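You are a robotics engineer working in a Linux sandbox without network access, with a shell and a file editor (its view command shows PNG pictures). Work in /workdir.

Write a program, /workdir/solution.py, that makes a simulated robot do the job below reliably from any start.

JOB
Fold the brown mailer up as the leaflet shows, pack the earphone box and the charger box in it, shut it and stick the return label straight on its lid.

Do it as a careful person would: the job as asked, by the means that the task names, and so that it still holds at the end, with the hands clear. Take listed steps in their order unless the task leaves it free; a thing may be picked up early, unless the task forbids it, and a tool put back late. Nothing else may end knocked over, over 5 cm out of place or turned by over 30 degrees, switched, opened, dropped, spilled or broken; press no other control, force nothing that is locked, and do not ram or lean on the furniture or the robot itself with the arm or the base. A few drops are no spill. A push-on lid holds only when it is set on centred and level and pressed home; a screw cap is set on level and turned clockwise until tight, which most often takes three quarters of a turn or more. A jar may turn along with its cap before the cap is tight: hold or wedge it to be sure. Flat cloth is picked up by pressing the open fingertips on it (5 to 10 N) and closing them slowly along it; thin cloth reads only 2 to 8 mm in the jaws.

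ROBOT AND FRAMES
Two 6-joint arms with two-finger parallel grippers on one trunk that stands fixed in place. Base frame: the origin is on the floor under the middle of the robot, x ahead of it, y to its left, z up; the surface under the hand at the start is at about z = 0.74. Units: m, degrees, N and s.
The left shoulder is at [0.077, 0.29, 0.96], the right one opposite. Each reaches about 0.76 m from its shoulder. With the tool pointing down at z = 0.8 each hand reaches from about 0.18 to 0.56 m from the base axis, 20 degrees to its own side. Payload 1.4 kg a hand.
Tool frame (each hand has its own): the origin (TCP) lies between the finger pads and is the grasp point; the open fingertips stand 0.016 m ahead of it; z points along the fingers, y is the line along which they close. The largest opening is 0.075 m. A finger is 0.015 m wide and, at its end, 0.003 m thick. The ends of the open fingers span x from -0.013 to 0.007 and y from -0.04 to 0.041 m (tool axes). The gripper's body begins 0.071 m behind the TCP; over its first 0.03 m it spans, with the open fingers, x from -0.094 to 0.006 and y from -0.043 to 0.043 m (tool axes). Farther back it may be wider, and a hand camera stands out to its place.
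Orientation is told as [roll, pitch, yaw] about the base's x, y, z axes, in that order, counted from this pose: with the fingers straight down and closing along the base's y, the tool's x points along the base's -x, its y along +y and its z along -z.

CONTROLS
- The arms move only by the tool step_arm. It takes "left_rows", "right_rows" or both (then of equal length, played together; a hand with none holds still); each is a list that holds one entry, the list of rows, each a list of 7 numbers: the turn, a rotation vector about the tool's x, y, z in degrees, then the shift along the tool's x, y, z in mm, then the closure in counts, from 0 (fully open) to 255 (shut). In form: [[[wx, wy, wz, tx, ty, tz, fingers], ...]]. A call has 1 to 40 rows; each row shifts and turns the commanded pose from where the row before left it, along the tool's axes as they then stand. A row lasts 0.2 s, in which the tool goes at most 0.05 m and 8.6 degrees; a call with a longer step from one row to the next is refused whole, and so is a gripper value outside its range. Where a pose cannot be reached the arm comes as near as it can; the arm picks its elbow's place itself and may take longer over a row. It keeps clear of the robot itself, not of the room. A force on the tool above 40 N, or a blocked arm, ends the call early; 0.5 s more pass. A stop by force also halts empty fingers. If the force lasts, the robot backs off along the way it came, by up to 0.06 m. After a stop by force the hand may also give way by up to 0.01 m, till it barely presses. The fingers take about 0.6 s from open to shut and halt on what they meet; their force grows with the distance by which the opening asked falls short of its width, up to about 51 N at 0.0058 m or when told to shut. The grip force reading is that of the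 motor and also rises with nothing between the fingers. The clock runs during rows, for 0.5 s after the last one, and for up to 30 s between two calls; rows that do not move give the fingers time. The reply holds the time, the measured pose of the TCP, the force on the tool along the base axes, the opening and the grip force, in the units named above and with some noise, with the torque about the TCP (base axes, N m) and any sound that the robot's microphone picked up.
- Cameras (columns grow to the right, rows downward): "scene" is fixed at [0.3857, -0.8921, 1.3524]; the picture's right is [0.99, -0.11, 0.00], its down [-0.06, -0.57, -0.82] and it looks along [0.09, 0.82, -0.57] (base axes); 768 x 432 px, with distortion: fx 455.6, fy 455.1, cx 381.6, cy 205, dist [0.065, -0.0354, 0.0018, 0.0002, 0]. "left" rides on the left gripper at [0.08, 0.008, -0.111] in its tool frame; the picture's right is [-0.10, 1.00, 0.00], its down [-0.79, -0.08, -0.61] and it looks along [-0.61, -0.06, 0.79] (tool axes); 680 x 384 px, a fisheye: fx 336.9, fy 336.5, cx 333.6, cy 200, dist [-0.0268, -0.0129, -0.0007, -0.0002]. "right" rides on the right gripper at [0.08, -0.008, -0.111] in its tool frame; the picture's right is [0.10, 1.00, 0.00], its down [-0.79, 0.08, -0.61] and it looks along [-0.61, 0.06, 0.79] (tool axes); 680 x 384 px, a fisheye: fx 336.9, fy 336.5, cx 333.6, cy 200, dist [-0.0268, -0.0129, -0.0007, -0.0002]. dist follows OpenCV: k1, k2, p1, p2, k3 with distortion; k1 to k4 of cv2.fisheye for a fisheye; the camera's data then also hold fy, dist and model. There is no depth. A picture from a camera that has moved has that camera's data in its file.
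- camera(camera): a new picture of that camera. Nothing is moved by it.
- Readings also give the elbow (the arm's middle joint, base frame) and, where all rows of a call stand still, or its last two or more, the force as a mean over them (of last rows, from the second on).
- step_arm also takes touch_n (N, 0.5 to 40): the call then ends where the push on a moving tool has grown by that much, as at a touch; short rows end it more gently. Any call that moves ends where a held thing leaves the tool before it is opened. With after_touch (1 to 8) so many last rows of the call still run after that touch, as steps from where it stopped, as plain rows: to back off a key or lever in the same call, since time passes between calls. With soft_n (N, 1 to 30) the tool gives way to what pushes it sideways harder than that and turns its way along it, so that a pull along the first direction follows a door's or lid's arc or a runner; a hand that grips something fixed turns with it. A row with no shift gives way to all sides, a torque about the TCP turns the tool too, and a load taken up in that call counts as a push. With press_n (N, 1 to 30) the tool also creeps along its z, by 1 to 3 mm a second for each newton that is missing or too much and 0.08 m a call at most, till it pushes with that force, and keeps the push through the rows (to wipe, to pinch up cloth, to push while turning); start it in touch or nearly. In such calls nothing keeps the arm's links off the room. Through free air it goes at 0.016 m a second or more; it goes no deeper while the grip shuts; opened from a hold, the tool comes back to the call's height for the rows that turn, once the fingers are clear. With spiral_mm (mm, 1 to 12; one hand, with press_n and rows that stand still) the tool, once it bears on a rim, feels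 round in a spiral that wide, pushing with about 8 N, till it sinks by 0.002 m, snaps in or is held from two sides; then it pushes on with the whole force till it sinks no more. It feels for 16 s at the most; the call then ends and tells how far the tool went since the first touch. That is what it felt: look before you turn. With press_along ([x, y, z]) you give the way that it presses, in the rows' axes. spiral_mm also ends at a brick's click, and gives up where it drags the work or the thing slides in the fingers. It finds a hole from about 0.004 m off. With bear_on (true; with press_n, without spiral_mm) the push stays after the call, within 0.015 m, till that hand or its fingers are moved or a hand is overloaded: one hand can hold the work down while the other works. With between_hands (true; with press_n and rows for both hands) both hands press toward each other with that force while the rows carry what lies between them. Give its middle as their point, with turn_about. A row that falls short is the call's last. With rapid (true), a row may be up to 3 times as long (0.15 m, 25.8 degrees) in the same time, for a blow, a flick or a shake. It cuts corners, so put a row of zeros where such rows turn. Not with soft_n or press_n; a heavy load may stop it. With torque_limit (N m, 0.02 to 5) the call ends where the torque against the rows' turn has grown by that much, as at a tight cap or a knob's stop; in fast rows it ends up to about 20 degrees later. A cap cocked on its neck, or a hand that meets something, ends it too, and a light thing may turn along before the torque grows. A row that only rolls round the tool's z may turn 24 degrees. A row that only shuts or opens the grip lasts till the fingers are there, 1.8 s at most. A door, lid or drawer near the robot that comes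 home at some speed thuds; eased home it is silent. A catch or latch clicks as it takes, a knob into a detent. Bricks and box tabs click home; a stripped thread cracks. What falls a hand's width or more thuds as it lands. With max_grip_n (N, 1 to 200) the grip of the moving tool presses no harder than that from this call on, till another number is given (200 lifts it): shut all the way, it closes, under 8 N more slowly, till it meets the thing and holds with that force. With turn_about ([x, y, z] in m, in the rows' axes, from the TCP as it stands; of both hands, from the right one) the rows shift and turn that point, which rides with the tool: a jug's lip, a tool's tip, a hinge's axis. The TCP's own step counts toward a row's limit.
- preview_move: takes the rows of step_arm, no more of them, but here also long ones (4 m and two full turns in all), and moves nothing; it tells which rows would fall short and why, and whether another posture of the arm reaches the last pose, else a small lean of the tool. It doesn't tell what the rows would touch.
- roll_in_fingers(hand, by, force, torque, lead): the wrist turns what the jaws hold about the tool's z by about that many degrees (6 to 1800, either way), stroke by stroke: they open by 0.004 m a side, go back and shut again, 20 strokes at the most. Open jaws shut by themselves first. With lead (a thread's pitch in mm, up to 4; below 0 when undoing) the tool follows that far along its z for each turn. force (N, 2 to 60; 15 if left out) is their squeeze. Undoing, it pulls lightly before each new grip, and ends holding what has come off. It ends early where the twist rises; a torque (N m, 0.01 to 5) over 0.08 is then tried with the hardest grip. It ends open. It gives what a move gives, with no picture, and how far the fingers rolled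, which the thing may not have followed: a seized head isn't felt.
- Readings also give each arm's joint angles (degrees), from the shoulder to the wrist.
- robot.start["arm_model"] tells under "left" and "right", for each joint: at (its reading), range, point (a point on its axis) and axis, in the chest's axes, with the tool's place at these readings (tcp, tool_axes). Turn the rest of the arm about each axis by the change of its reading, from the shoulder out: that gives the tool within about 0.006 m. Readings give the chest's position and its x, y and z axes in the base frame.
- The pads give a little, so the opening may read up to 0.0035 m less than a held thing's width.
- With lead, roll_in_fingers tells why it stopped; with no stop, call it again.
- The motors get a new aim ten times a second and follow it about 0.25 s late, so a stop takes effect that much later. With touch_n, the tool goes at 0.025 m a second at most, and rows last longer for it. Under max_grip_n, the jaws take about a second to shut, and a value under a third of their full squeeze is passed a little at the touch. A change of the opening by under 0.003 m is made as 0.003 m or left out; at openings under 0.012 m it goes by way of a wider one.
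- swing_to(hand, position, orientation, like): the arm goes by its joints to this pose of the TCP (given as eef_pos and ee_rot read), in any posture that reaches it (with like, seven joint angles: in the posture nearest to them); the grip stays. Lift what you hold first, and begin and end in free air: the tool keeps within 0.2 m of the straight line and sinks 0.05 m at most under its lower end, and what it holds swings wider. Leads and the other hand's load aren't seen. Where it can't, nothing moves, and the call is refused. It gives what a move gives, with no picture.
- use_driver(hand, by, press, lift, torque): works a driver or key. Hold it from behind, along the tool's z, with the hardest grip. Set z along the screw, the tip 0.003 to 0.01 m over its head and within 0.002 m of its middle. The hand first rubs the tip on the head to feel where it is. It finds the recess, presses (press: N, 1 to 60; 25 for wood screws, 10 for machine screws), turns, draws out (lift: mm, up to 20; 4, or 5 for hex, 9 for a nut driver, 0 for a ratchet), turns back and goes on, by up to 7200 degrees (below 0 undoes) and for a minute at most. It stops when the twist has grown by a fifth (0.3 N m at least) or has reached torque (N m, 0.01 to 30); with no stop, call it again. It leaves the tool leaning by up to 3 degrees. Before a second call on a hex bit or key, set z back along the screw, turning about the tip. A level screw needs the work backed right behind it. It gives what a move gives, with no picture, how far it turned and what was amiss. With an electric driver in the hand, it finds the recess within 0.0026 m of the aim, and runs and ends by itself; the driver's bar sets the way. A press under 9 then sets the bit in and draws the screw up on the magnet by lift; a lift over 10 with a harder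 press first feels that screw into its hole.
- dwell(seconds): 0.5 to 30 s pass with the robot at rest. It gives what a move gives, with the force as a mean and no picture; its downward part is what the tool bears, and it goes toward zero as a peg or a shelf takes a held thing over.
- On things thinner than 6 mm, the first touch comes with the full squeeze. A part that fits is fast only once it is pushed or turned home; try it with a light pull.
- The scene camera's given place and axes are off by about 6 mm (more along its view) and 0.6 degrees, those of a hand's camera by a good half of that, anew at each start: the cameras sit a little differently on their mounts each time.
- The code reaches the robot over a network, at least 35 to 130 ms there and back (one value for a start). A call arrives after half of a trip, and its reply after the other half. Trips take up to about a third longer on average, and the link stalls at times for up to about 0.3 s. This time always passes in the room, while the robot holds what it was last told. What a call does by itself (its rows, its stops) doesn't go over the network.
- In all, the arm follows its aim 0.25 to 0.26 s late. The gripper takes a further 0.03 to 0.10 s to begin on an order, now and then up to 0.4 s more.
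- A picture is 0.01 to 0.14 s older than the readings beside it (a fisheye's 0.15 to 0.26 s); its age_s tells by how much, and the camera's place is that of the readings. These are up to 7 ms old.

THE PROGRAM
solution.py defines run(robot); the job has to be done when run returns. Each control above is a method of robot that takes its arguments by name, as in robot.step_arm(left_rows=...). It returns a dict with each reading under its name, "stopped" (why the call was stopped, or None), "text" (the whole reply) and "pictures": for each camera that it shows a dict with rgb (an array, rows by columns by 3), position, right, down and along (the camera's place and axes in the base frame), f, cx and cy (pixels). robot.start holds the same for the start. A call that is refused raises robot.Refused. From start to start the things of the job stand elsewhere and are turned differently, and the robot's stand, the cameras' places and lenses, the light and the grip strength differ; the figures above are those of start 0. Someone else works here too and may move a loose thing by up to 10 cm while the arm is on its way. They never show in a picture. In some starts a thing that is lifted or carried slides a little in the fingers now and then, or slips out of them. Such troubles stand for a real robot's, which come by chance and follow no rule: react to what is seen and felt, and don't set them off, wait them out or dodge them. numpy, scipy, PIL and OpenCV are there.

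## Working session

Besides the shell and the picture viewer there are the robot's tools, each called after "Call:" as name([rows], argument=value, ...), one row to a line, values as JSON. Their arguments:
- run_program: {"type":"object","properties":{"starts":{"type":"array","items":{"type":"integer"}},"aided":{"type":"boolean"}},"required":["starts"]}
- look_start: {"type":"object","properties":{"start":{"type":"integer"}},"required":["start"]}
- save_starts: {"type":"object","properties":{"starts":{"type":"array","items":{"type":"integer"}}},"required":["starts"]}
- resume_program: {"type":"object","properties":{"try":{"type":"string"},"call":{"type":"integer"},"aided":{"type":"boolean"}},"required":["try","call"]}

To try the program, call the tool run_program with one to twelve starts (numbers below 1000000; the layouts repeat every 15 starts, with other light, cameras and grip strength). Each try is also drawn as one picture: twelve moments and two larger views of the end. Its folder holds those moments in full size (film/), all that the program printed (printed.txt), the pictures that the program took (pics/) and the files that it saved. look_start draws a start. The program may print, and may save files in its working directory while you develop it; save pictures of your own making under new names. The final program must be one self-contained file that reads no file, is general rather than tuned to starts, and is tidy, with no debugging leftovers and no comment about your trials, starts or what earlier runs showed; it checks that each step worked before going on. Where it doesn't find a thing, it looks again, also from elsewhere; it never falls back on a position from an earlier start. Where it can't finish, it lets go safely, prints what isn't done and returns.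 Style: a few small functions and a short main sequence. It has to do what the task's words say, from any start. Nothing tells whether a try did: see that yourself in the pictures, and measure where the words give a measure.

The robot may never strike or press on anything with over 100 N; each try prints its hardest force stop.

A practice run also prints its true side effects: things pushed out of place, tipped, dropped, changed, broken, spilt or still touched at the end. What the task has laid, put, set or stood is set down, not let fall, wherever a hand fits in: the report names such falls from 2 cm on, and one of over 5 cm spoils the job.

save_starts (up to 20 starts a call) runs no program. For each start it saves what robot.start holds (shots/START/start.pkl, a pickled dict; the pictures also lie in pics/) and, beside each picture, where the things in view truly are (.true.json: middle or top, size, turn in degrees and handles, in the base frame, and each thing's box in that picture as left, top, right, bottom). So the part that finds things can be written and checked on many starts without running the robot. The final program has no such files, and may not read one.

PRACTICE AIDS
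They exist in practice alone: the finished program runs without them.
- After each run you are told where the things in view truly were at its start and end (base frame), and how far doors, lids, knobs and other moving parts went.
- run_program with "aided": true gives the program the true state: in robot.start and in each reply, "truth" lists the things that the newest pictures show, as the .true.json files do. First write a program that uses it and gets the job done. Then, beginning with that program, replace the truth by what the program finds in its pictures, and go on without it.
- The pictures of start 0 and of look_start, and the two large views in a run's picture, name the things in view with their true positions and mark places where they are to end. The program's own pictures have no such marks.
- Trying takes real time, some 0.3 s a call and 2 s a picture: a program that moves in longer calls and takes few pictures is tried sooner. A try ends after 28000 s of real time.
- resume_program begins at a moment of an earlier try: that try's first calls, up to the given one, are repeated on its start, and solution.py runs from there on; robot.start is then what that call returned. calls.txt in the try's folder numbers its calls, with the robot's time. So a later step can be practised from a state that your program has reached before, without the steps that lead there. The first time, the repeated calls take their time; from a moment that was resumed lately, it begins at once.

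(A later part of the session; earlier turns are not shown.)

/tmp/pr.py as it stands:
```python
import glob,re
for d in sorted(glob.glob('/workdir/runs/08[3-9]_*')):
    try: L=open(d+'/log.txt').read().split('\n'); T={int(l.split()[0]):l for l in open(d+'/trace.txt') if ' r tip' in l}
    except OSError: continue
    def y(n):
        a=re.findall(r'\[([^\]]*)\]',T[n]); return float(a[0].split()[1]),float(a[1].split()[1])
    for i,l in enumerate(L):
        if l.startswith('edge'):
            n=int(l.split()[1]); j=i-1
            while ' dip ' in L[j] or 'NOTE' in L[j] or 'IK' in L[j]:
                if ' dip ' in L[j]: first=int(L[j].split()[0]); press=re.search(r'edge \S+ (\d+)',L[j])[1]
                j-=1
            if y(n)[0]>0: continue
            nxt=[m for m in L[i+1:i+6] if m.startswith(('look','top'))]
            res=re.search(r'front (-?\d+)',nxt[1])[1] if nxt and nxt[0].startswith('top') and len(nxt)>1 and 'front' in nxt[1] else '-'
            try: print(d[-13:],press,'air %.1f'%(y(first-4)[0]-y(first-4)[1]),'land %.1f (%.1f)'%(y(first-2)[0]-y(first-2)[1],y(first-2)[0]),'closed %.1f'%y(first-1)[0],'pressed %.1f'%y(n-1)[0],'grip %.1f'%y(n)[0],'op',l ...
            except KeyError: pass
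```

```bash
cd /workdir && grep -n "FAILED" runs/090_*/log.txt | cut -c1-200; cat main.py
```

```text
runs/090_start1032/log.txt:27:!! FAILED 97 a move was stopped ['lay_out:813', 'slide:196', 'move:40', 'move:138']
runs/090_start1032/log.txt:87:!! FAILED 217 the front wall does not come up ['pry:94']
runs/090_start1032/log.txt:138:!! FAILED 332 the right ears do not stay in ['fold_ears:232', 'require:85']
runs/090_start1033/log.txt:76:!! FAILED 201 the front wall does not come up ['pry:94']
runs/090_start1033/log.txt:101:!! FAILED 266 the front wall does not come up ['pry:94']
runs/090_start1033/log.txt:126:!! FAILED 332 the front wall does not come up ['pry:94']
runs/090_start1038/log.txt:61:!! FAILED 165 a move was stopped ['pry:87', 'go:153', 'move:40', 'move:138']
from ops import *

# ---------------------------------------------------------------- the job
STEPS = [('find the blank', calibrate), ('find the other things', survey), ('lay the blank out', lay_out),
         ('crease the back wall', pry, 'back'), ('crease the front wall', pry, 'front'),
         ('stand the front wall up', fold_front), ('stand the back wall up', fold_back),
         ('turn the right ears in', fold_ears, 'right'), ('turn the left ears in', fold_ears, 'left'),
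         ('fold the left side', fold_left_side), ('fold the right side', fold_right_side), ('bring the mailer round', bring_round),
         ('pack the earphone box', pack, 'earphone box'), ('pack the charger box', pack, 'charger box'),
         ('fold the flap', fold_flap), ('fold the wings', fold_wings), ('shut the lid', shut_lid),
         ('take the label', take_label), ('stick the label on', stick_label), ('smooth the label', smooth_label)]


def retreat(job):
    """Sets down what is carried, lets go, and draws the hands back the way their fingers point."""
    job.relax()
    with contextlib.suppress(Failed):
        if job.landing:
            job.go(*job.landing, speed=15)
        if job.carried and job.left.opening > .03:
            hand, (name, place, grasp) = job.left, job.carried
            travel(job, on_box(hand, place, grasp, 100), speed=30)
            set_down(job, hand, name, lambda z, down: on_box(hand, place, grasp, z, down))
    job.carried = job.landing = None
    for hand in job.hands:
        with contextlib.suppress(Failed):
            here = hand.now
            job.go(hand, (here, FREE))
            job.go(hand, (here, FREE), (here, FREE), grip=counts(hand.opening / MM + 14), max_grip_n=200)
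            job.go(hand, raised((here @ pose(p=(0, 0, -.07)), FREE), 25), speed=15)
            job.go(hand, hand.lifted(170), hand.home(), grip=OPEN)


def attempt(job, step, *arguments):
    """Does a step, and begins it anew from a safe place if it fails; gives the last trouble, or None."""
    for job.again in (False, True, True)[:job.tries]:  #dev
        try:
            step(job, *arguments)
            return None
        except (Failed, ValueError, cv2.error) as failure:
            trouble = str(failure)
            job.failed(trouble)  #dev
            retreat(job)
            if isinstance(failure, Lost):
                job.find_anew()
    return trouble


def run(robot):
    job = Job(robot)
    for number, (what, *step) in enumerate(STEPS):
        trouble = attempt(job, *step)
        if trouble:
            print(f'Stopped, as {trouble}. Not done:', ', '.join(what for what, *_ in STEPS[number:]))
            return
```

```bash
cd /workdir && sed -n 1,135p ops.py
```

```text
from plan import *

# ---------------------------------------------------------------- front wall, back wall and ears
HOLDS = {'left': (205, 35, 26), 'right': (150, 30, 14)}
PRIES = {'back': ((111, 120.5), 1, 64, 26, 8, 3.1), 'front': ((45, -123), -1, 66.5, 21, 3.5, 3.8)}
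EARS = {'front': ((-55, 75, 28, -16), (-25, 75, 28, -22), (-6, 75, 28, -26), (20, 75, 35, -24), (50, 75, 44, -16),
                  (80, 60, 44, 16), (105, 60, 44, 18), (130, 60, 42, 24), (158, 60, 35, 24)),
        'back': ((-40, -20, 4, 45), (-10, -20, -10, 48), (20, -30, -10, 48), (50, -40, -8, 42),
                 (80, -45, -5, 40), (105, -45, 0, 40), (130, -45, 6, 40), (176, -45, 8, 40))}
EARS_OUT = {'front': -30, 'back': -8}


def on_side(hand, z, force=0):
    """The waypoint of both open fingertips on the blank's flat side."""
    x, pitch, _ = HOLDS[hand.side]
    return hand.at(x, 0, z, 90, pitch, push=(0, 0, -force))


def hold(job, hand):
    """Presses the blank to the table, unless the hand does so already."""
    if not hand.push.any():
        may_tip = job.again and job.angles.get('back', 0) < 50
        job.sight(hand, on_side(hand, 90), loose={'base': (0, 18), 'back': (0, 18)} if may_tip else None, grip=OPEN)
        lowering = (25, 0), (14, 0), (9, 0), (5, 0), (3, 1), (3, 2), (3, 4), (3, HOLDS[hand.side][2])
        job.go(hand, *[on_side(hand, z, force) for z, force in lowering], speed=20, give=.135)
        job.angles['back'] = job.angles.get('back', 0) + job.angles.pop('base', 0)


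def let_go(job, hand, rise=70):
    job.go(hand, hand.shifted(0, 0, 0), hand.shifted(0, 0, rise))


def prying(hand, wall, z=0, angle=0, down=0, twist=0, beyond=None, inward=0):
    """The waypoint of a hand with one fingertip in a wall's crease and the other at its cut edge, or wide open and some mm beyond it."""
    edge, side, width, *_ = PRIES[wall]
    way, span = np.array([0, side, 0]), width if beyond is None else 75
    return hand.at(*((*edge, 3 + z) - way * (span - (beyond or 0))), yaw=90, lean=-side * angle, finger=-side * span / 2,
                   push=(0, -side * inward, -down), twist=np.cross(way, (0, 0, twist)))


def grip_wall(job, wall, beyond):
    """Stands the fingers astride a flat wall, shares the push between them and grips; gives the hand's dip and its push."""
    def at(z=0, **how):
        return prying(hand, wall, z, -dip, **how)

    hand, (_, side, width, press, _, dip) = job.right, PRIES[wall]
    job.sight(hand, at(105, beyond=beyond), at(45, beyond=beyond), grip=OPEN)
    job.go(hand, at(12, beyond=beyond))
    job.look(hand, reaches=(8, 5, 4, 4))
    while press > 13 and hand.room(hand.bent(*at(down=press, twist=-.2))) < -4:
        press -= 2
    job.go(hand, *[at(z, down=f, twist=t, beyond=beyond) for z, f, t in ((8, 0, 0), (5, 0, 0), (2, 0, 0), (0, 2, -.07), (0, 4, -.2))])
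    job.go(hand, *[at(down=4, twist=-.2, inward=2.5 * (wall == 'front'))] * 2, grip=counts(width), max_grip_n=200)
    for _ in range(4):
        job.go(hand, *[at(down=press, twist=-.2)] * 2)
        on_edge = side * hand.box[:3, 0] @ hand.torque / (press * width * MM / 2) + .4
        job.note('dip %.1f on edge %.2f' % (dip, on_edge - .4), press, hand.tip(side * width / 2), hand.tip(-side * width / 2), hand.box[:3, :3].T @ hand.force)  #dev
        if abs(on_edge) < .35:
            break
        dip -= .4 * on_edge
    job.go(hand, hand.stay(), hand.stay(), grip=SHUT, max_grip_n=min(12, .6 * press))
    job.tell(hand, 'edge', side * hand.opening * 500)  #dev
    return dip, press


def is_up(job, wall):
    job.sight(job.right, job.right.at(130, 0, 110, 70, 20), loose={wall: (16, 2, 45, 80) if job.again else (16, 2)})
    return job.angles[wall] > 9


def pry(job, wall):
    """Grips a flat wall between its crease and its edge and tips the hand over, till the wall stays clear of the table."""
    def at(z=0, angle=0, **how):
        return prying(hand, wall, z, angle - dip, **how)

    hand, (_, _, width, _, beyond, _) = job.right, PRIES[wall]
    hold(job, job.left)
    if job.again and is_up(job, wall):
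        return
    for _ in range(3):
        dip, press = grip_wall(job, wall, beyond)
        short, light = width - hand.opening / MM, min(press, 18)
        if short > 7:
            beyond += 2.5 if short > 14 else -2.5
            job.go(hand, at(), at(), at(40), grip=OPEN)
            continue
        job.go(hand, *[at(0, a, down=np.interp(a, [10, 35], [press, light]), twist=.33 * min(1, a / 15)) for a in range(5, 51, 5)], spin=6)
        job.tell(hand, 'top', PRIES[wall][1] * hand.opening * 500)  #dev
        job.go(hand, *[at(0, a, down=light, twist=.33 * (a - 28) / 25) for a in range(48, 27, -5)], spin=6)
        job.go(hand, at(0, 28, down=9), grip=counts(width + 5))
        job.go(hand, at(0, 28), at(60, 23))
        if is_up(job, wall):
            return
    raise Failed(f'the {wall} wall does not come up')


def on_wall(hand, wall, angle, load=0., out=0., down=0, pitch=16):
    """The waypoint of a finger that hooks a wall (the back wall by a wing, first with this pitch) and pushes it over the base."""
    u, n = arc(angle)
    if wall == 'back':
        way, rim, r = 1, 164, np.interp(angle, [90, 110, 130], [144, 105, 57])
        slope, bite = 90 + np.interp(angle, [25, 90, 120], [pitch, pitch / 2 - 8, 0]), 2 + pitch / 13
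        x, turned = np.interp(angle, [90, 115], [90, 45]), dict(pitch=slope - 90, lean=np.interp(angle, [60, 120, 140], [28, 38, 25]))
    else:
        way, rim, r, slope, bite = -1, 67, np.interp(angle, [15, 40, 85, 110, 140], [54, 50, 50, 57, 59.5]), 90, 4
        x, turned = -20, dict(yaw=90, pitch=15, finger=-37.5)
    y, z = (56.5, 1.5) + rim * u - (rim - r) * arc(max(angle, slope))[0] - np.interp(angle, [40, 90], [0, 2]) * n + (out, 0)
    force = load * .26 / (r * MM) * n - np.interp(angle, [45, 90], [bite, 0]) * u * (out == 0) - (.2 * down, down)
    return hand.at(x, way * y, z, push=(0, way * force[0], force[1]), **turned)


def fold_wall(job, wall, gap, force, pitch=16):
    """Pushes a wall far over the base, so that it stands about upright when it has sprung back."""
    def at(angle, load=0., **how):
        return on_wall(hand, wall, angle, load, pitch=pitch, **how)

    hand, first, last, rest = job.right, job.angles[wall], 146, 81
    job.go(hand, raised(at(first, out=gap), 35), at(first, out=gap), at(first, out=gap / 2), at(first), at(first), speed=25, max_grip_n=200)
    job.tell(hand, 'bite', -37.5 * (hand.grip == OPEN))  #dev
    sweep = [at(a, min(1, (a - first) / (14 + .6 * first))) for a in np.arange(first + 4, last, 6)]
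    job.go(hand, *sweep, at(last, 1), *[at(last, 1, down=10)] * 2, speed=20)
    level = hand.tip()[2]
    job.note('level %.0f' % level)  #dev
    require(level > (24 if wall == 'back' else 15), f'the {wall} wall has slipped off the finger')
    with contextlib.suppress(Stopped):
        for down in range(13, force + 1, 3):
            sunk = level - hand.tip()[2] - .3 * (down - 13)
            require(sunk < 12, f'the finger has slid down the {wall} wall')
            job.go(hand, *[at(last + np.clip(sunk, 0, 9) + 3, 1, down=down)] * 2)
    job.tell(hand, 'over %d %.1f' % (down, sunk), -37.5 * (hand.grip == OPEN)); job.ang('', ('left',))  #dev
    job.go(hand, *[at(a, min(1, (a - rest) / 20), out=.1) for a in np.linspace(last, rest, 8)], at(rest, out=12), raised(at(rest, out=12), 60), speed=25)
    job.angles.update({wall: rest, **{f'{side} {wall} ear': EARS_OUT[wall] for side in HOLDS}})


def fold_front(job):
```

```bash
cd /workdir && sed -i 's/08\[3-9\]_/0[89][0-9]_/' /tmp/pr.py && python3 /tmp/pr.py | tail -70; sed -n 25,130p runs/090_start1033/log.txt | cut -c1-220
```

```text
/083_start301 21 air -3.7 land -4.5 (-93.4) closed -90.5 pressed -93.4 grip -92.9 op 64.1 -> 8
/083_start301 21 air -4.1 land -5.2 (-94.1) closed -90.5 pressed -93.5 grip -93.4 op 63.1 -> 22
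/083_start302 21 air -1.4 land -3.0 (-91.9) closed -89.8 pressed -93.6 grip -93.6 op 64.6 -> 20
/083_start304 21 air -0.5 land -2.2 (-91.1) closed -89.3 pressed -92.4 grip -92.6 op 65.4 -> 18
/084_start305 21 air -3.9 land -2.6 (-91.5) closed -88.9 pressed -90.9 grip -91.0 op 66.4 -> 20
/084_start306 21 air -3.0 land -3.5 (-92.4) closed -94.2 pressed -98.5 grip -98.0 op 57.3 -> -
/084_start306 21 air -3.5 land -4.0 (-90.4) closed -93.0 pressed -97.3 grip -97.1 op 59.2 -> -
/084_start306 21 air -2.8 land -3.9 (-87.8) closed -89.8 pressed -94.4 grip -94.6 op 63.8 -> 20
/084_start308 19 air -1.6 land -2.7 (-91.6) closed -94.2 pressed -95.8 grip -96.0 op 57.8 -> -
/084_start308 19 air -2.5 land -3.5 (-89.9) closed -91.1 pressed -92.3 grip -91.8 op 64.8 -> 21
/084_start319 21 air -1.6 land -2.1 (-91.0) closed -89.1 pressed -92.4 grip -92.7 op 65.2 -> 21
085_start1000 21 air -1.6 land -3.9 (-92.8) closed -93.3 pressed -96.8 grip -97.7 op 66.1 -> 0
085_start1000 21 air -1.1 land -2.9 (-91.8) closed -90.1 pressed -93.4 grip -93.9 op 65.1 -> 18
085_start1001 21 air -3.3 land -2.3 (-91.2) closed -89.2 pressed -91.3 grip -92.6 op 64.8 -> 19
085_start1002 13 air -1.5 land -2.4 (-91.3) closed -92.1 pressed -92.9 grip -91.4 op 61.4 -> 20
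085_start1003 13 air -2.6 land -3.3 (-92.2) closed -94.1 pressed -95.2 grip -95.2 op 57.5 -> -
085_start1003 13 air -2.8 land -3.1 (-89.5) closed -91.4 pressed -92.1 grip -92.2 op 62.5 -> 21
085_start1008 21 air -2.1 land -3.9 (-92.8) closed -90.5 pressed -93.1 grip -94.4 op 64.6 -> 16
085_start1009 21 air -1.3 land -2.4 (-91.3) closed -89.3 pressed -92.5 grip -92.5 op 66.1 -> 17
085_start1012 21 air -5.0 land -4.4 (-93.3) closed -90.6 pressed -93.6 grip -93.1 op 65.5 -> 18
085_start1014 13 air -3.3 land -3.5 (-92.4) closed -95.1 pressed -95.6 grip -95.6 op 54.0 -> -
085_start1014 13 air -2.9 land -3.4 (-89.8) closed -92.0 pressed -92.7 grip -92.0 op 62.6 -> 19
088_start1026 21 air -2.9 land -3.4 (-92.3) closed -93.9 pressed -97.1 grip -96.9 op 59.8 -> 15
089_start1015 21 air -4.3 land -4.6 (-93.5) closed -90.7 pressed -94.2 grip -94.6 op 64.4 -> 18
089_start1016 21 air -3.7 land -4.0 (-92.9) closed -90.1 pressed -92.5 grip -92.1 op 65.5 -> 20
089_start1017 13 air -3.2 land -5.9 (-94.8) closed -94.9 pressed -96.0 grip -95.8 op 54.4 -> -
089_start1017 13 air -3.0 land -4.5 (-90.9) closed -93.2 pressed -94.1 grip -93.0 op 58.8 -> -
089_start1017 13 air -1.4 land -3.4 (-87.3) closed -92.6 pressed -94.3 grip -93.3 op 58.8 -> -
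089_start1017 13 air -2.6 land -4.1 (-93.0) closed -93.6 pressed -95.1 grip -94.8 op 55.5 -> -
089_start1017 13 air -1.3 land -3.5 (-89.9) closed -91.5 pressed -92.9 grip -92.9 op 58.8 -> -
089_start1017 13 air -1.3 land -2.9 (-86.8) closed -89.6 pressed -91.5 grip -90.6 op 63.6 -> 20
089_start1018 13 air -3.1 land -4.1 (-93.0) closed -94.1 pressed -95.2 grip -95.1 op 56.5 -> -
089_start1018 13 air -3.7 land -4.3 (-90.7) closed -92.1 pressed -93.1 grip -92.4 op 62.4 -> 19
089_start1023 21 air -2.5 land -3.5 (-92.4) closed -94.9 pressed -99.6 grip -99.4 op 56.2 -> -
089_start1023 21 air -2.7 land -2.9 (-89.3) closed -92.2 pressed -97.0 grip -96.7 op 61.1 -> 16
089_start1024 21 air -2.6 land -3.1 (-92.0) closed -89.8 pressed -94.0 grip -93.6 op 65.9 -> 3
089_start1024 21 air -2.8 land -3.0 (-91.9) closed -89.6 pressed -94.2 grip -92.6 op 66.2 -> 8
089_start1024 21 air -3.2 land -3.7 (-92.6) closed -90.1 pressed -94.2 grip -92.6 op 64.4 -> 25
089_start1027 21 air -2.8 land -3.3 (-92.2) closed -89.3 pressed -92.7 grip -93.4 op 64.3 -> 18
089_start1029 13 air -2.2 land -3.0 (-91.9) closed -92.9 pressed -93.8 grip -92.5 op 59.6 -> -0
089_start1029 13 air -1.8 land -2.0 (-90.9) closed -93.1 pressed -93.9 grip -92.3 op 59.6 -> 16
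089_start1040 21 air -2.0 land -3.0 (-91.9) closed -89.7 pressed -91.6 grip -91.6 op 65.8 -> 18
089_start1041 21 air -1.3 land -3.3 (-92.2) closed -94.0 pressed -97.9 grip -97.0 op 60.2 -> 15
090_start1032 13 air -3.0 land -3.9 (-92.8) closed -91.7 pressed -93.5 grip -92.4 op 60.2 -> 1
090_start1032 13 air -3.4 land -3.6 (-92.5) closed -91.3 pressed -93.2 grip -93.0 op 59.4 -> -
090_start1032 13 air -1.2 land -2.6 (-89.0) closed -89.4 pressed -91.3 grip -90.9 op 64.1 -> -0
090_start1032 13 air -2.3 land -4.7 (-93.6) closed -93.5 pressed -95.4 grip -95.0 op 54.6 -> -
090_start1032 13 air -3.4 land -4.3 (-90.7) closed -88.5 pressed -90.3 grip -91.6 op 61.3 -> 19
090_start1033 13 air -2.5 land -4.0 (-92.9) closed -93.4 pressed -95.5 grip -95.3 op 56.6 -> -
090_start1033 13 air -3.1 land -5.1 (-91.5) closed -90.2 pressed -92.2 grip -91.8 op 64.0 -> 0
090_start1033 13 air -2.9 land -4.1 (-90.5) closed -90.9 pressed -93.0 grip -93.4 op 59.3 -> -
090_start1033 13 air -3.2 land -3.7 (-92.6) closed -91.2 pressed -93.4 grip -92.3 op 62.0 -> 1
090_start1033 13 air -3.3 land -4.0 (-92.9) closed -90.8 pressed -92.8 grip -92.6 op 61.6 -> 0
090_start1033 13 air -2.8 land -3.8 (-92.7) closed -91.8 pressed -94.1 grip -95.4 op 56.6 -> -
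090_start1033 13 air -2.6 land -4.0 (-92.9) closed -92.7 pressed -94.4 grip -93.7 op 59.3 -> -
090_start1033 13 air -2.6 land -3.5 (-89.9) closed -88.9 pressed -91.2 grip -93.0 op 61.2 -> -0
090_start1033 13 air -1.7 land -3.9 (-90.3) closed -88.1 pressed -91.0 grip -92.6 op 61.6 -> -0
090_start1034 21 air -3.4 land -5.8 (-94.7) closed -88.6 pressed -94.0 grip -93.8 op 64.0 -> 21
090_start1035 21 air -1.9 land -2.2 (-91.1) closed -90.8 pressed -95.0 grip -95.3 op 67.6 -> 0
090_start1035 21 air -3.0 land -4.6 (-93.5) closed -89.6 pressed -93.6 grip -93.8 op 66.4 -> 20
090_start1036 21 air -1.3 land -2.9 (-91.8) closed -88.2 pressed -92.3 grip -92.9 op 64.2 -> 18
090_start1037 21 air -3.8 land -3.5 (-92.4) closed -88.5 pressed -92.4 grip -92.3 op 66.2 -> 8
090_start1037 21 air -1.7 land -3.8 (-92.7) closed -88.3 pressed -92.2 grip -92.4 op 65.0 -> 23
090_start1038 21 air -4.0 land -3.5 (-92.4) closed -92.2 pressed -96.9 grip -97.0 op 68.2 -> 1
090_start1038 21 air -2.3 land -3.0 (-91.9) closed -90.3 pressed -94.2 grip -94.6 op 66.9 -> 1
090_start1038 21 air 1.0 land -0.7 (-89.6) closed -88.8 pressed -92.4 grip -92.6 op 66.6 -> 18
090_start1043 19 air -2.3 land -2.4 (-91.3) closed -92.5 pressed -94.8 grip -95.1 op 59.7 -> 16
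090_start1044 13 air 0.0 land -1.6 (-90.5) closed -92.0 pressed -93.5 grip -94.4 op 59.0 -> -
090_start1044 13 air -0.6 land 0.0 (-86.4) closed -88.4 pressed -90.1 grip -91.8 op 62.3 -> 21
090_start1056 21 air -3.9 land -3.6 (-92.5) closed -91.1 pressed -96.9 grip -95.7 op 60.6 -> 16
  92 spots [-60. 180. 190.   0.] cost 0
  95 stroke to [ 322.1 -174.5] -76
look 97 r  120 0.84 d [ 1.7 -7.   1.8] box [ 310. -160.] -72  
  98 spots [-125.    0.  125.    0.] cost 2
  101 stroke to [ 340. -200.] -90
look 103 r  117 0.85 d [ 3.6 -8.1 -0.8] box [ 332. -191.] -82  
  104 spots [-190.    0.  125.    0.] cost 0
  107 stroke to [ 340. -200.] -90
look 109 r  112 0.81 d [-1.1 -0.6  0.1] box [ 337. -200.] -88  
  110 stroke to [ 340. -200.] -90
look 112 r  110 0.80 d [0.5 3.  0.2] box [ 338. -200.] -90  
== DONE lay the blank out (cpu 9) resume at 113 t 157.4
look 116 l  285 0.98 d [-3.2  0.6 -1.1] box [ 338. -196.] -90  
look 120 r  155 0.83 d [-2.2  1.1  0.6] box [ 337. -198.] -90  
look 123 r  157 0.81 d [-2.  -1.  -0.7] box [ 337. -199.] -91  
  126 dip 3.1 on edge -0.97 26 [109.7 123.   -2.2] [109.9  59.    0.1] [-0.7  2.  22.6]
  127 dip 3.3 on edge 0.24 26 [109.2 123.1  -2.9] [109.6  59.2  -0.2] [ 0.4 -3.9 22.7]
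  128 dip 3.1 on edge -0.74 26 [109.5 123.1  -2.6] [109.9  59.2  -0.1] [-0.7  2.1 23.3]
edge     129 r tip [109.5 120.1  -2.3] goal [111.  118.8  -0.3] F [-0.1  1.7 23.2] op 60.8
top      130 r tip [108.6  69.5  13.5] goal [110.9  85.   33. ] F [1.2 3.1 8.6] op 17.2
look 136 r  239 0.97 d [1.1 2.3 0.4] box [ 337. -199.] -91  back -0(?)
look 139 r  150 0.80 d [ 0.7 -1.  -0.5] box [ 336. -199.] -90  
look 142 r  153 0.78 d [ 0.4 -0.7 -0.4] box [ 336. -199.] -90  
  145 dip 3.1 on edge 0.48 26 [109.5 120.7  -3. ] [109.6  56.8  -0.4] [ 1.1 -2.  22.3]
  146 dip 2.7 on edge -0.36 26 [109.5 120.7  -3. ] [109.6  56.7  -0.5] [ 0.2  0.9 21.4]
edge     147 r tip [109.5 119.9  -2.8] goal [111.  119.8  -0. ] F [ 0.2  1.4 22. ] op 62.8
top      148 r tip [110.8  95.4  44. ] goal [110.9  99.2  48.8] F [-0.8  0.5 15.7] op 59.7
look 154 r  172 0.71 d [-0.6  1.7  0.4] box [ 337. -199.] -91  back 15(?)
== DONE crease the back wall (cpu 2) resume at 153 t 220.2
look 157 r  98 0.76 d [ 5.  -1.5 -1.1] box [ 337. -196.] -91  
look 160 r  73 0.72 d [ 0.6 -0.7 -0.8] box [ 337. -196.] -91  
  163 dip 3.8 on edge 0.72 13 [  45.9 -128.5   -1.1] [ 46.  -62.1   2.1] [ 0.3  1.9 10.5]
  164 dip 3.4 on edge -0.97 13 [  46.5 -128.1   -0.4] [ 46.8 -61.7   1.9] [ 0.8 -1.6 12.7]
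  165 dip 3.6 on edge -1.00 13 [  46.3 -128.2   -0.7] [ 46.5 -61.8   2. ] [-0.5  0.1 13.3]
  166 dip 3.8 on edge -0.14 13 [  45.7 -128.7   -1.1] [ 45.8 -62.3   2. ] [-0.   1.5 12.5]
edge     167 r tip [  45.4 -123.5   -1. ] goal [  45.  -117.9   -1.1] F [-1.  -0.2 13.2] op 56.6
look 171 r  99 0.78 d [-2.  -0.   0.7] box [ 338. -197.] -91  
look 174 r  77 0.75 d [ 0.9 -0.4 -0.4] box [ 338. -197.] -91  
  177 dip 3.8 on edge 0.81 13 [  44.7 -125.8   -0.5] [ 44.8 -59.4   3.5] [ 1.3  4.8 10. ]
  178 dip 3.3 on edge 0.60 13 [  45.1 -125.5   -0.6] [ 44.9 -59.1   2.7] [0.1 1.2 9.7]
  179 dip 2.9 on edge -0.69 13 [  45.6 -125.5   -0.2] [ 45.5 -59.    2.3] [ 0.2 -1.4  9.6]
edge     180 r tip [  45.5 -123.8   -0. ] goal [  45.  -121.7   -0.3] F [ 0.5 -0.8  9.7] op 64.0
top      181 r tip [ 46.  -84.2  26.2] goal [ 44.9 -91.1  40.1] F [ 1.8 -0.9  6.9] op 35.5
look 187 r  163 0.71 d [-4.2  3.7  2.2] box [ 336. -200.] -91  front 0(?)
look 190 r  98 0.76 d [ 4.8 -1.8 -1.8] box [ 337. -196.] -91  
look 193 r  79 0.77 d [ 1.  -1.1 -0.3] box [ 337. -196.] -91  
  196 dip 3.8 on edge 0.91 13 [  44.5 -126.4   -0.5] [ 44.6 -60.    3.5] [ 0.2  3.3 11.1]
  197 dip 3.3 on edge 0.00 13 [  45.2 -126.1   -0.7] [ 45.1 -59.7   2.4] [0.8 0.5 8.3]
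  198 dip 3.1 on edge -0.79 13 [  45.5 -126.    -0.7] [ 45.4 -59.6   2.2] [-0.2 -2.  10.6]
  199 dip 3.3 on edge -0.79 13 [  44.1 -126.2   -0.8] [ 44.2 -59.8   2.3] [-0.   0.7  9.6]
edge     200 r tip [  44.1 -123.    -0.4] goal [  45.  -119.3   -0.6] F [ 0.  -0.3 10.9] op 59.3
!! FAILED 201 the front wall does not come up ['pry:94']
== failure resume at 201 t 286.8
look 212 l  213 0.75 d [-1.1  4.5  1.1] box [ 333. -196.] -91  base 1(?) back 14(?)
look 216 r  167 0.73 d [-4.1 -2.1  1.9] box [ 335. -198.] -90  front 0(?)
look 219 r  95 0.77 d [ 4.6 -2.1 -2.3] box [ 336. -196.] -91  
look 222 r  74 0.73 d [ 0.6 -0.8 -0.7] box [ 337. -195.] -91  
  225 dip 3.8 on edge 0.79 13 [  45.  -126.6   -0.8] [ 45.1 -60.2   3. ] [-0.1  2.7  9.9]
  226 dip 3.3 on edge -0.72 13 [  45.5 -126.6   -0.7] [ 45.3 -60.2   2.1] [ 0.5 -1.4  8.2]
edge     227 r tip [  45.1 -123.3   -0.5] goal [  45.  -120.6   -0.7] F [ 1.2 -1.4  9.7] op 62.0
top      228 r tip [ 45.2 -85.9  24.8] goal [ 44.9 -90.5  39. ] F [ 2.4 -2.3  8.9] op 33.1
look 234 r  164 0.72 d [-5.9  1.7  2.1] box [ 335. -200.] -91  front 1(?)
look 237 r  101 0.78 d [ 5.5 -1.9 -1.6] box [ 337. -196.] -91  
look 240 r  77 0.77 d [ 0.7 -1.2 -0.9] box [ 337. -196.] -91  
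  243 dip 3.8 on edge 0.53 13 [  44.2 -126.6   -0.6] [ 44.2 -60.2   3.1] [0.8 2.7 9.5]
  244 dip 3.4 on edge -0.33 13 [  44.5 -126.    -0.5] [ 44.4 -59.6   2.5] [0.2 0.8 8.9]
edge     245 r tip [  44.5 -123.3   -0.2] goal [  45.  -120.4   -0.8] F [ 0.8 -1.  10.2] op 61.6
top      246 r tip [ 43.3 -78.4  16.2] goal [ 44.9 -86.2  34.3] F [ 0.9 -1.5  6.6] op 20.3
look 252 r  164 0.71 d [-5.4  2.   1.4] box [ 336. -200.] -91  front 0(?)
look 255 r  100 0.77 d [ 5.6 -0.8 -1.3] box [ 337. -196.] -91  
look 258 r  77 0.77 d [ 0.8 -0.8 -1.1] box [ 337. -195.] -91  
  261 dip 3.8 on edge 0.72 13 [  44.7 -127.5   -0.9] [ 44.8 -61.1   2.8] [0.6 3.3 8.3]
  262 dip 3.4 on edge -0.79 13 [  45.5 -127.1   -1. ] [ 45.5 -60.7   1.9] [ 0.  -1.3 10.5]
  263 dip 3.5 on edge -0.90 13 [  45.3 -127.2   -1.1] [ 45.2 -60.7   1.8] [-0.2 -1.4  9.7]
  264 dip 3.7 on edge -0.21 13 [  44.7 -127.4   -0.8] [ 44.5 -60.9   2.2] [ 0.8  1.  10.8]
edge     265 r tip [  44.5 -123.7   -0.9] goal [  45.  -117.9   -1. ] F [-1.3 -0.1 12.4] op 56.6
!! FAILED 266 the front wall does not come up ['pry:94']
== failure resume at 266 t 391.7
look 277 l  211 0.75 d [-0.2  5.3 -0. ] box [ 333. -195.] -91  base 1(?) back 14(?)
look 281 r  169 0.73 d [-4.2 -1.5  2.3] box [ 334. -198.] -90  front 0(?)
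look 284 r  99 0.77 d [ 4.5 -2.  -2.2] box [ 336. -195.] -91  
look 287 r  75 0.74 d [ 0.7 -0.6 -0.7] box [ 336. -195.] -91  
  290 dip 3.8 on edge 0.65 13 [  45.1 -128.    -1. ] [ 45.2 -61.6   2.3] [-0.2  2.5 10.1]
  291 dip 3.4 on edge -0.74 13 [  46.3 -127.6   -0.4] [ 46.7 -61.2   2.3] [ 0.5 -1.4  8.8]
edge     292 r tip [  45.3 -123.4   -0.1] goal [  45.  -119.3   -0.7] F [ 1.2 -1.5 10.5] op 59.3
look 296 r  100 0.78 d [-1.3 -1.3  0.1] box [ 337. -197.] -91  
look 299 r  78 0.76 d [ 1.3 -0.7 -1.1] box [ 337. -196.] -91  
  302 dip 3.8 on edge 0.51 13 [  45.2 -124.1   -0.3] [ 45.3 -57.7   3.9] [-0.4  3.   6.2]
  303 dip 3.4 on edge 0.21 13 [  45.3 -124.5   -0.4] [ 45.1 -58.1   2.9] [0.7 1.3 4.3]
  304 dip 3.2 on edge -0.70 13 [  45.6 -124.4   -0.4] [ 45.5 -58.    2.5] [1.1 0.2 6.6]
edge     305 r tip [  45.2 -123.6    0.3] goal [  45.  -120.2   -0.6] F [ 1.1 -1.4  8.2] op 61.2
top      306 r tip [ 45.3 -84.9  22.7] goal [ 44.9 -89.4  37.9] F [ 0.9 -1.3  4.5] op 30.0
look 312 r  168 0.73 d [-4.6  2.1  1.6] box [ 336. -199.] -90  front -0(?)
look 316 r  98 0.76 d [ 5.5 -2.  -2.7] box [ 337. -195.] -90  
look 319 r  74 0.74 d [ 0.9 -0.2 -0.5] box [ 337. -195.] -91  
  322 dip 3.8 on edge 0.51 13 [  44.4 -123.9   -0.7] [ 44.4 -57.6   3.6] [1.7 2.8 7.5]
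  323 dip 3.4 on edge 0.18 13 [  44.7 -124.1   -0.7] [ 44.3 -57.6   2.5] [2.  2.5 4.6]
  324 dip 3.2 on edge -0.46 13 [  44.  -124.2   -1. ] [ 43.7 -57.8   2. ] [1.1 0.1 5.7]
edge     325 r tip [  44.1 -123.3   -0.3] goal [  45.  -120.4   -0.6] F [ 1.  -0.4  8.3] op 61.6
top      326 r tip [ 44.5 -84.3  22.5] goal [ 44.9 -89.5  38.1] F [ 0.4 -1.3  5.3] op 30.4
look 332 r  166 0.73 d [-5.5  1.5  2. ] box [ 336. -199.] -90  front -0(?)
!! FAILED 332 the front wall does not come up ['pry:94']
== failure resume at 331 t 494.9
GAVE UP crease the front wall the front wall does not come up
```

```bash
cd /workdir && cat core.py
```

```text
import cv2
import numpy as np
from scipy.optimize import least_squares
from scipy.spatial import cKDTree
from scipy.spatial.transform import Rotation

TABLE = 0.74
CARD = 0.003
MM = 0.001
DOWN = np.diag([-1.0, 1.0, -1.0])
FRICTION = np.radians([.25, .68, .55, .35, .42, .36])
STIFFNESS = np.array([80, 80, 80, 10, 10, 10.])
EFFORT = np.array([4, 5, 4, 2, 2, 1.2]) / STIFFNESS
SAG = np.radians([0, .05, .22, .45, .1, .1])
STRAIGHT = np.radians(28)
NATURAL = np.array([[0, -1, 0], [-1, 0, 0], [0, 0, -1.]])
GIVE = .096
OPEN, SHUT = 0, 255


class Failed(Exception):
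    pass


class Stopped(Failed):
    pass


class Lost(Failed):
    pass


# ---------------------------------------------------------------- geometry

def turn(vector):
    return cv2.Rodrigues(np.asarray(vector, float))[0]


def turn_of(R):
    return Rotation.from_matrix(R[:3, :3]).as_rotvec()


def rx(deg):
    return turn([np.radians(deg), 0, 0])


def ry(deg):
    return turn([0, np.radians(deg), 0])


def rz(deg):
    return turn([0, 0, np.radians(deg)])


def pose(R=np.eye(3), p=(0, 0, 0)):
    M = np.eye(4)
    M[:3, :3], M[:3, 3] = R, p
    return M


def hinged(R, point):
    """A turn about a point that is given in mm."""
    return pose(R, (np.eye(3) - R) @ point * MM)


def inv(M):
    return pose(M[:3, :3].T, -M[:3, :3].T @ M[:3, 3])


def apply(M, points):
    return np.asarray(points, float) @ M[:3, :3].T + M[:3, 3]


def nudge(M, six):
    return M @ pose(turn(six[3:]), six[:3])


def blend(A, B, t):
    return pose(turn(turn_of(B @ inv(A)) * t) @ A[:3, :3], A[:3, 3] + (B[:3, 3] - A[:3, 3]) * t)


def unit(v):
    v = np.asarray(v, float)
    return v / np.linalg.norm(v, axis=-1, keepdims=True)


def frame(columns):
    U, _, V = np.linalg.svd(np.array(columns, float).T)
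    return U @ V


def heading(M):
    return np.degrees(np.arctan2(M[1, 0], M[0, 0]))


def wrap(deg, period=360):
    return (deg + period / 2) % period - period / 2


# ---------------------------------------------------------------- arms

def hand_points(opening=60):
    """Points on the gripper, its camera and the wrist, in the tool's frame."""
    finger = [(6, 3, 16), (-6, 3, 16), (6, 7, -2), (-23, 6, -2), (6, 13, -22), (-45, 14, -25), (6, 24, -50), (-72, 10, -40), (-100, 6, -50)]
    rest = [(x, y, -80) for x in (6, -47, -100) for y in (9, 27, 45)] + [(25, 8, -103), (45, 8, -103), (65, 8, -103), (85, 20, -98), (85, 20, -124)]
    rest += [(-44, 30, -150), (-70, 12, -150), (-14, 15, -210), (-74, 15, -210)]
    return MM * np.array([(x, side * y, z) for x, y, z in [(x, y + opening / 2, z) for x, y, z in finger] + rest for side in (-1, 1)])


class Arm:
    """Kinematics of one arm, with the calibration from read to true joint angles."""

    def __init__(self, start, side):
        model, real = start['arm_model'][side], [0, 1, 3, 4, 5, 6]
        chest = np.array(start['chest position'])
        self.side = side
        self.sign = 1 if side == 'left' else -1
        self.q0 = np.radians(model['at'])[real]
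        self.range = np.radians(model['range'])[real]
        self.points = np.array(model['point'])[real] + chest
        self.axes = unit(np.array(model['axis'])[real])
        self.tool = pose(frame(model['tool_axes']), model['tcp'] + chest)
        self.offset = np.zeros(6)
        self.grip, self.give, self.unsure = OPEN, GIVE, False
        self.q = self.q0
        self.read(start)
        self.mount = self.given_mount = inv(self.reading) @ camera_pose(start['pictures'][side])
        self.take_up()

    def chain(self, q):
        M, axes, points = np.eye(4), [], []
        for axis, point, angle in zip(self.axes, self.points, q - self.q0):
            axes.append(M[:3, :3] @ axis)
            points.append(apply(M, point))
            R = turn(axis * angle)
            M = M @ pose(R, point - R @ point)
        return M @ self.tool, np.array(axes), np.array(points)

    def fk(self, q):
        return self.chain(q)[0]

    def ik(self, M, q, bias=0.0, margin=.025):
        """Joint angles near q for the tool pose M, and the error that is left (m); the place counts before the turn."""
        weight = np.array([1, 1, 1, .05, .05, .05])
        low, high = self.range[:, 0] + bias + margin, self.range[:, 1] + bias - margin
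        low[2] += STRAIGHT * (margin > 0)
        q = np.clip(q, low, high)
        for _ in range(40):
            F, axes, points = self.chain(q)
            error = np.r_[M[:3, 3] - F[:3, 3], turn_of(M @ inv(F))] * weight
            J = np.vstack([np.cross(axes, F[:3, 3] - points).T, axes.T]) * weight[:, None]
            for _ in range(2):
                step = np.linalg.solve(J.T @ J + (1e-6 + error @ error) * np.eye(6), J.T @ error)
                J[:, (q <= low) & (step < 0) | (q >= high) & (step > 0)] = 0
            if np.abs(step).max() < 5e-5:
                break
            q = np.clip(q + step * min(1, .5 / np.abs(step).max()), low, high)
        return q, np.linalg.norm(error)

    def bias(self, q):
        """True less read joint angles: the offsets, and the sag under the arm's own weight."""
        F, axes, p = self.chain(q)
        loads = [((p[1] + p[2]) / 2, 14, 2), ((p[2] + p[3]) / 2, 10, 3), (p[4], 4.5, 4), ((2 * p[5] + F[:3, 3]) / 3, 9, 6)]
        torque = sum((np.cross(at - p, [0, 0, -weight]) * axes).sum(1) * (np.arange(6) < n) for at, weight, n in loads)
        return self.offset + SAG * torque

    def read(self, reply):
        R = Rotation.from_euler('xyz', reply[self.side + '_ee_rot'], degrees=True).as_matrix() @ DOWN
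        self.reading = pose(R, reply[self.side + '_eef_pos'])
        self.q = self.ik(self.reading, np.radians(reply[self.side + '_joint angles'])[[0, 1, 3, 4, 5, 6]], margin=-.1)[0]
        self.opening = reply[self.side + '_opening']
        self.force = np.array(reply[self.side + '_contact_force'])
        self.torque = np.array(reply[self.side + '_ft_torque'])

    def take_up(self):
        """Goes on from where the arm stands, after its commanded pose was set to that."""
        self.aim, self.wanted = self.reading, self.q
        self.lead, self.push, self.extra = np.zeros((3, 6))

    def deflection(self, q, wrench, point):
        """How far the joints give under a force and torque at this point of the tool."""
        F, axes, points = self.chain(q)
        return (np.cross(axes, apply(F, point) - points) @ wrench[:3] + axes @ wrench[3:]) / STIFFNESS

    def bent(self, M, push):
        """The pose that has to be commanded for the tool to push like this at the pose M."""
        q = self.ik(M, self.q0)[0]
        return self.fk(q + self.deflection(q, push, (0, 0, .016)))

    def guess_aim(self):
        """Reckons the commanded pose from the motors' load, after a row fell short."""
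        self.aim = self.fk(self.q - self.deflection(self.q, np.r_[self.force, self.torque], (0, 0, 0)))

    @property
    def now(self):
        return self.fk(self.q + self.bias(self.q))

    @property
    def goal(self):
        return self.fk(self.wanted + self.bias(self.wanted))

    def room(self, M):
        """How far (about, in mm) each of these tool poses keeps from the joints' limits, full stretch and the trunk."""
        x, z = M[..., :3, 0], M[..., :3, 2]
        wrist = M[..., :3, 3] - .1663 * z - .044 * x - (*self.points[0, :2], self.points[1, 2])
        way = np.arctan2(wrist[..., 1], wrist[..., 0])
        (x0, x1), (z0, z1) = [(v[..., 0] * np.cos(way) + v[..., 1] * np.sin(way), v[..., 1] * np.cos(way) - v[..., 0] * np.sin(way)) for v in (x, z)]
        tilt = np.arctan2(z0, z[..., 2])
        out, up = np.hypot(wrist[..., 0], wrist[..., 1]) - .02 - .074 * np.sin(tilt), wrist[..., 2] - .074 * np.cos(tilt)
        bend = np.arccos(np.clip((out ** 2 + up ** 2 - .1333) / .1332, -1, 1))
        q2, q3, q5 = np.arctan2(out, up) - np.arctan2(np.sin(bend), 1.047 + np.cos(bend)), bend + .24, np.arccos(-self.sign * z1)
        q = np.stack([-self.sign * way, q2, q3, wrap(tilt - q2 - q3, 2 * np.pi), q5,
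                      np.arctan2(-self.sign * x1, (x0 * np.cos(tilt) - x[..., 2] * np.sin(tilt)) * np.sin(q5))], -1) - self.offset
        joints = np.degrees(np.minimum(q - self.range[:, 0], self.range[:, 1] - q)).min(-1)
        ahead, height = (M[..., i, :3] @ hand_points().T + M[..., i, 3:] for i in (0, 2))
        near = np.array([0, .1, 2.3, .7, 1.57, 0])
        ahead = ahead - max(0, (self.fk(near + self.bias(near)) - self.fk(near))[0, 3])
        trunk = np.maximum(ahead - .178, np.minimum(ahead - .14, height - .87)).min(-1)
        self.parts = q, 2 * (joints - 2), (.511 - np.hypot(out, up)) / MM, trunk / MM  #dev
        return np.minimum(2 * (joints - 2), np.minimum(.511 - np.hypot(out, up), trunk) / MM)

    def advance(self, M, push):
        """The step of the command that takes the tool to the true pose M, pushing with that force.

        Each joint is led by its friction, and the command lies no farther than the arm's give (m) beyond the pose."""
        bias = self.bias(self.wanted)
        q, self.shortfall = self.ik(M, self.wanted + bias, bias)
        q = q - bias
        self.lead = np.clip(self.lead + 4 * (q - self.wanted), -FRICTION, FRICTION)
        load = self.deflection(q, push, (0, 0, .016))
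        load *= self.give / max(self.give, np.linalg.norm((self.fk(q + load) - self.fk(q))[:3, 3]))
        aim = self.fk(np.clip(q + self.lead + load + self.extra, self.range[:, 0] + .01, self.range[:, 1] - .01))
        step = inv(self.aim) @ aim
        self.aim, self.wanted, self.push = aim, q, push
        return step

    def rows(self, step, parts):
        poses = [blend(np.eye(4), step, i / parts) for i in range(parts + 1)]
        steps = [inv(A) @ B for A, B in zip(poses, poses[1:])]
        return [[*np.degrees(turn_of(S)).tolist(), *(S[:3, 3] / MM).tolist(), self.grip] for S in steps]


# ---------------------------------------------------------------- cameras

def camera_pose(picture):
    return pose(frame([picture['right'], picture['down'], picture['along']]), picture['position'])


def project(picture, camera, points):
    x, y, z = apply(inv(camera), np.atleast_2d(points)).T
    k = picture['dist']
    if picture['model'] == 'fisheye':
        r = np.hypot(x, y) + 1e-12
        angle = np.arctan2(r, z)
        a2 = np.minimum(angle, 1.4) ** 2
        scale = angle * (1 + a2 * (k[0] + a2 * (k[1] + a2 * (k[2] + a2 * k[3])))) / r
        x, y = x * scale, y * scale
    else:
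        x, y = x / np.maximum(z, 1e-3), y / np.maximum(z, 1e-3)
        r2 = np.minimum(x * x + y * y, 1.5)
        scale = 1 + r2 * (k[0] + r2 * (k[1] + r2 * k[4]))
        x, y = (x * scale + 2 * k[2] * x * y + k[3] * (r2 + 2 * x * x),
                y * scale + 2 * k[3] * x * y + k[2] * (r2 + 2 * y * y))
    return np.c_[picture['f'] * x + picture['cx'], picture['fy'] * y + picture['cy']]


def rays(picture, camera, pixels):
    K = np.array([[picture['f'], 0, picture['cx']], [0, picture['fy'], picture['cy']], [0, 0, 1]])
    undo = cv2.fisheye.undistortPoints if picture['model'] == 'fisheye' else cv2.undistortPoints
    xy = undo(np.asarray(pixels, float).reshape(-1, 1, 2), K, np.array(picture['dist'], float)).reshape(-1, 2)
    return unit(np.c_[xy, np.ones(len(xy))] @ camera[:3, :3].T)


def sample(image, pixels):
    pixels = pixels.astype(np.float32)
    return cv2.remap(image, pixels[..., 0], pixels[..., 1], cv2.INTER_LINEAR, borderValue=(np.nan,) * 3)


def mount_shift(pictures, arm):
    """How far the hand camera sits from its given place, from where the open fingertips show against a light ground."""
    picture, zoom, tips = pictures[0], 6, []
    greys = np.sort([p['raw'].mean(2, dtype=np.float32) for p in pictures], 0)
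    grey = cv2.GaussianBlur(greys[-3:].mean(0), (0, 0), .5)
    for side in (-1, 1):
        u, v = project(picture, arm.given_mount, [.0065, side * .0385, .015])[0].astype(int) - (35, 30)
        patch = cv2.resize(grey[v:v + 70, u:u + 70], None, fx=zoom, fy=zoom, interpolation=cv2.INTER_CUBIC)
        dark = patch < (np.percentile(patch, 3) + np.median(patch)) / 2
        _, labels, stats, _ = cv2.connectedComponentsWithStats(dark.astype(np.uint8))
        rows, columns = np.nonzero(labels == 1 + stats[1:, 4].argmax())
        top = np.array([columns[rows < rows.min() + 3 * zoom].mean(), rows.min()])
        tips.append((top + .5) / zoom - .5 + (u, v))
    a, b = rays(picture, arm.given_mount, tips)
    depth = np.linalg.lstsq(np.c_[-a, b], [0, .0782, 0], rcond=None)[0]
    return (.0065, 0, .015) - arm.given_mount[:3, 3] - (a * depth[0] + b * depth[1]) / 2


def hidden(picture, arm):
    """The pixels of a hand camera that show its own gripper or lie outside its lens."""
    mask = np.ones(picture['rgb'].shape[:2], np.uint8)
    cv2.circle(mask, (int(picture['cx']), int(picture['cy'])), 355, 0, -1)
    half, outline = arm.opening / 2 / MM, [(6.5, 0, 16), (6.5, 3, 16), (6.5, 27, -50), (-50, 16, -31), (-6, 0, 16), (-100, 0, -50), (6.5, 0, -67)]
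    parts = [[(x, side * (half + y), z) for x, y, z in outline] for side in (-1, 1)]
    parts.append([(x, y, z) for x in (-94, 6) for y in (-48, 48) for z in (-60, -80)])
    for part in parts:
        cv2.fillPoly(mask, [cv2.convexHull(project(picture, arm.mount, np.array(part) * MM).astype(np.int32))], 1)
    return cv2.dilate(mask, np.ones((7, 7))) > 0
```

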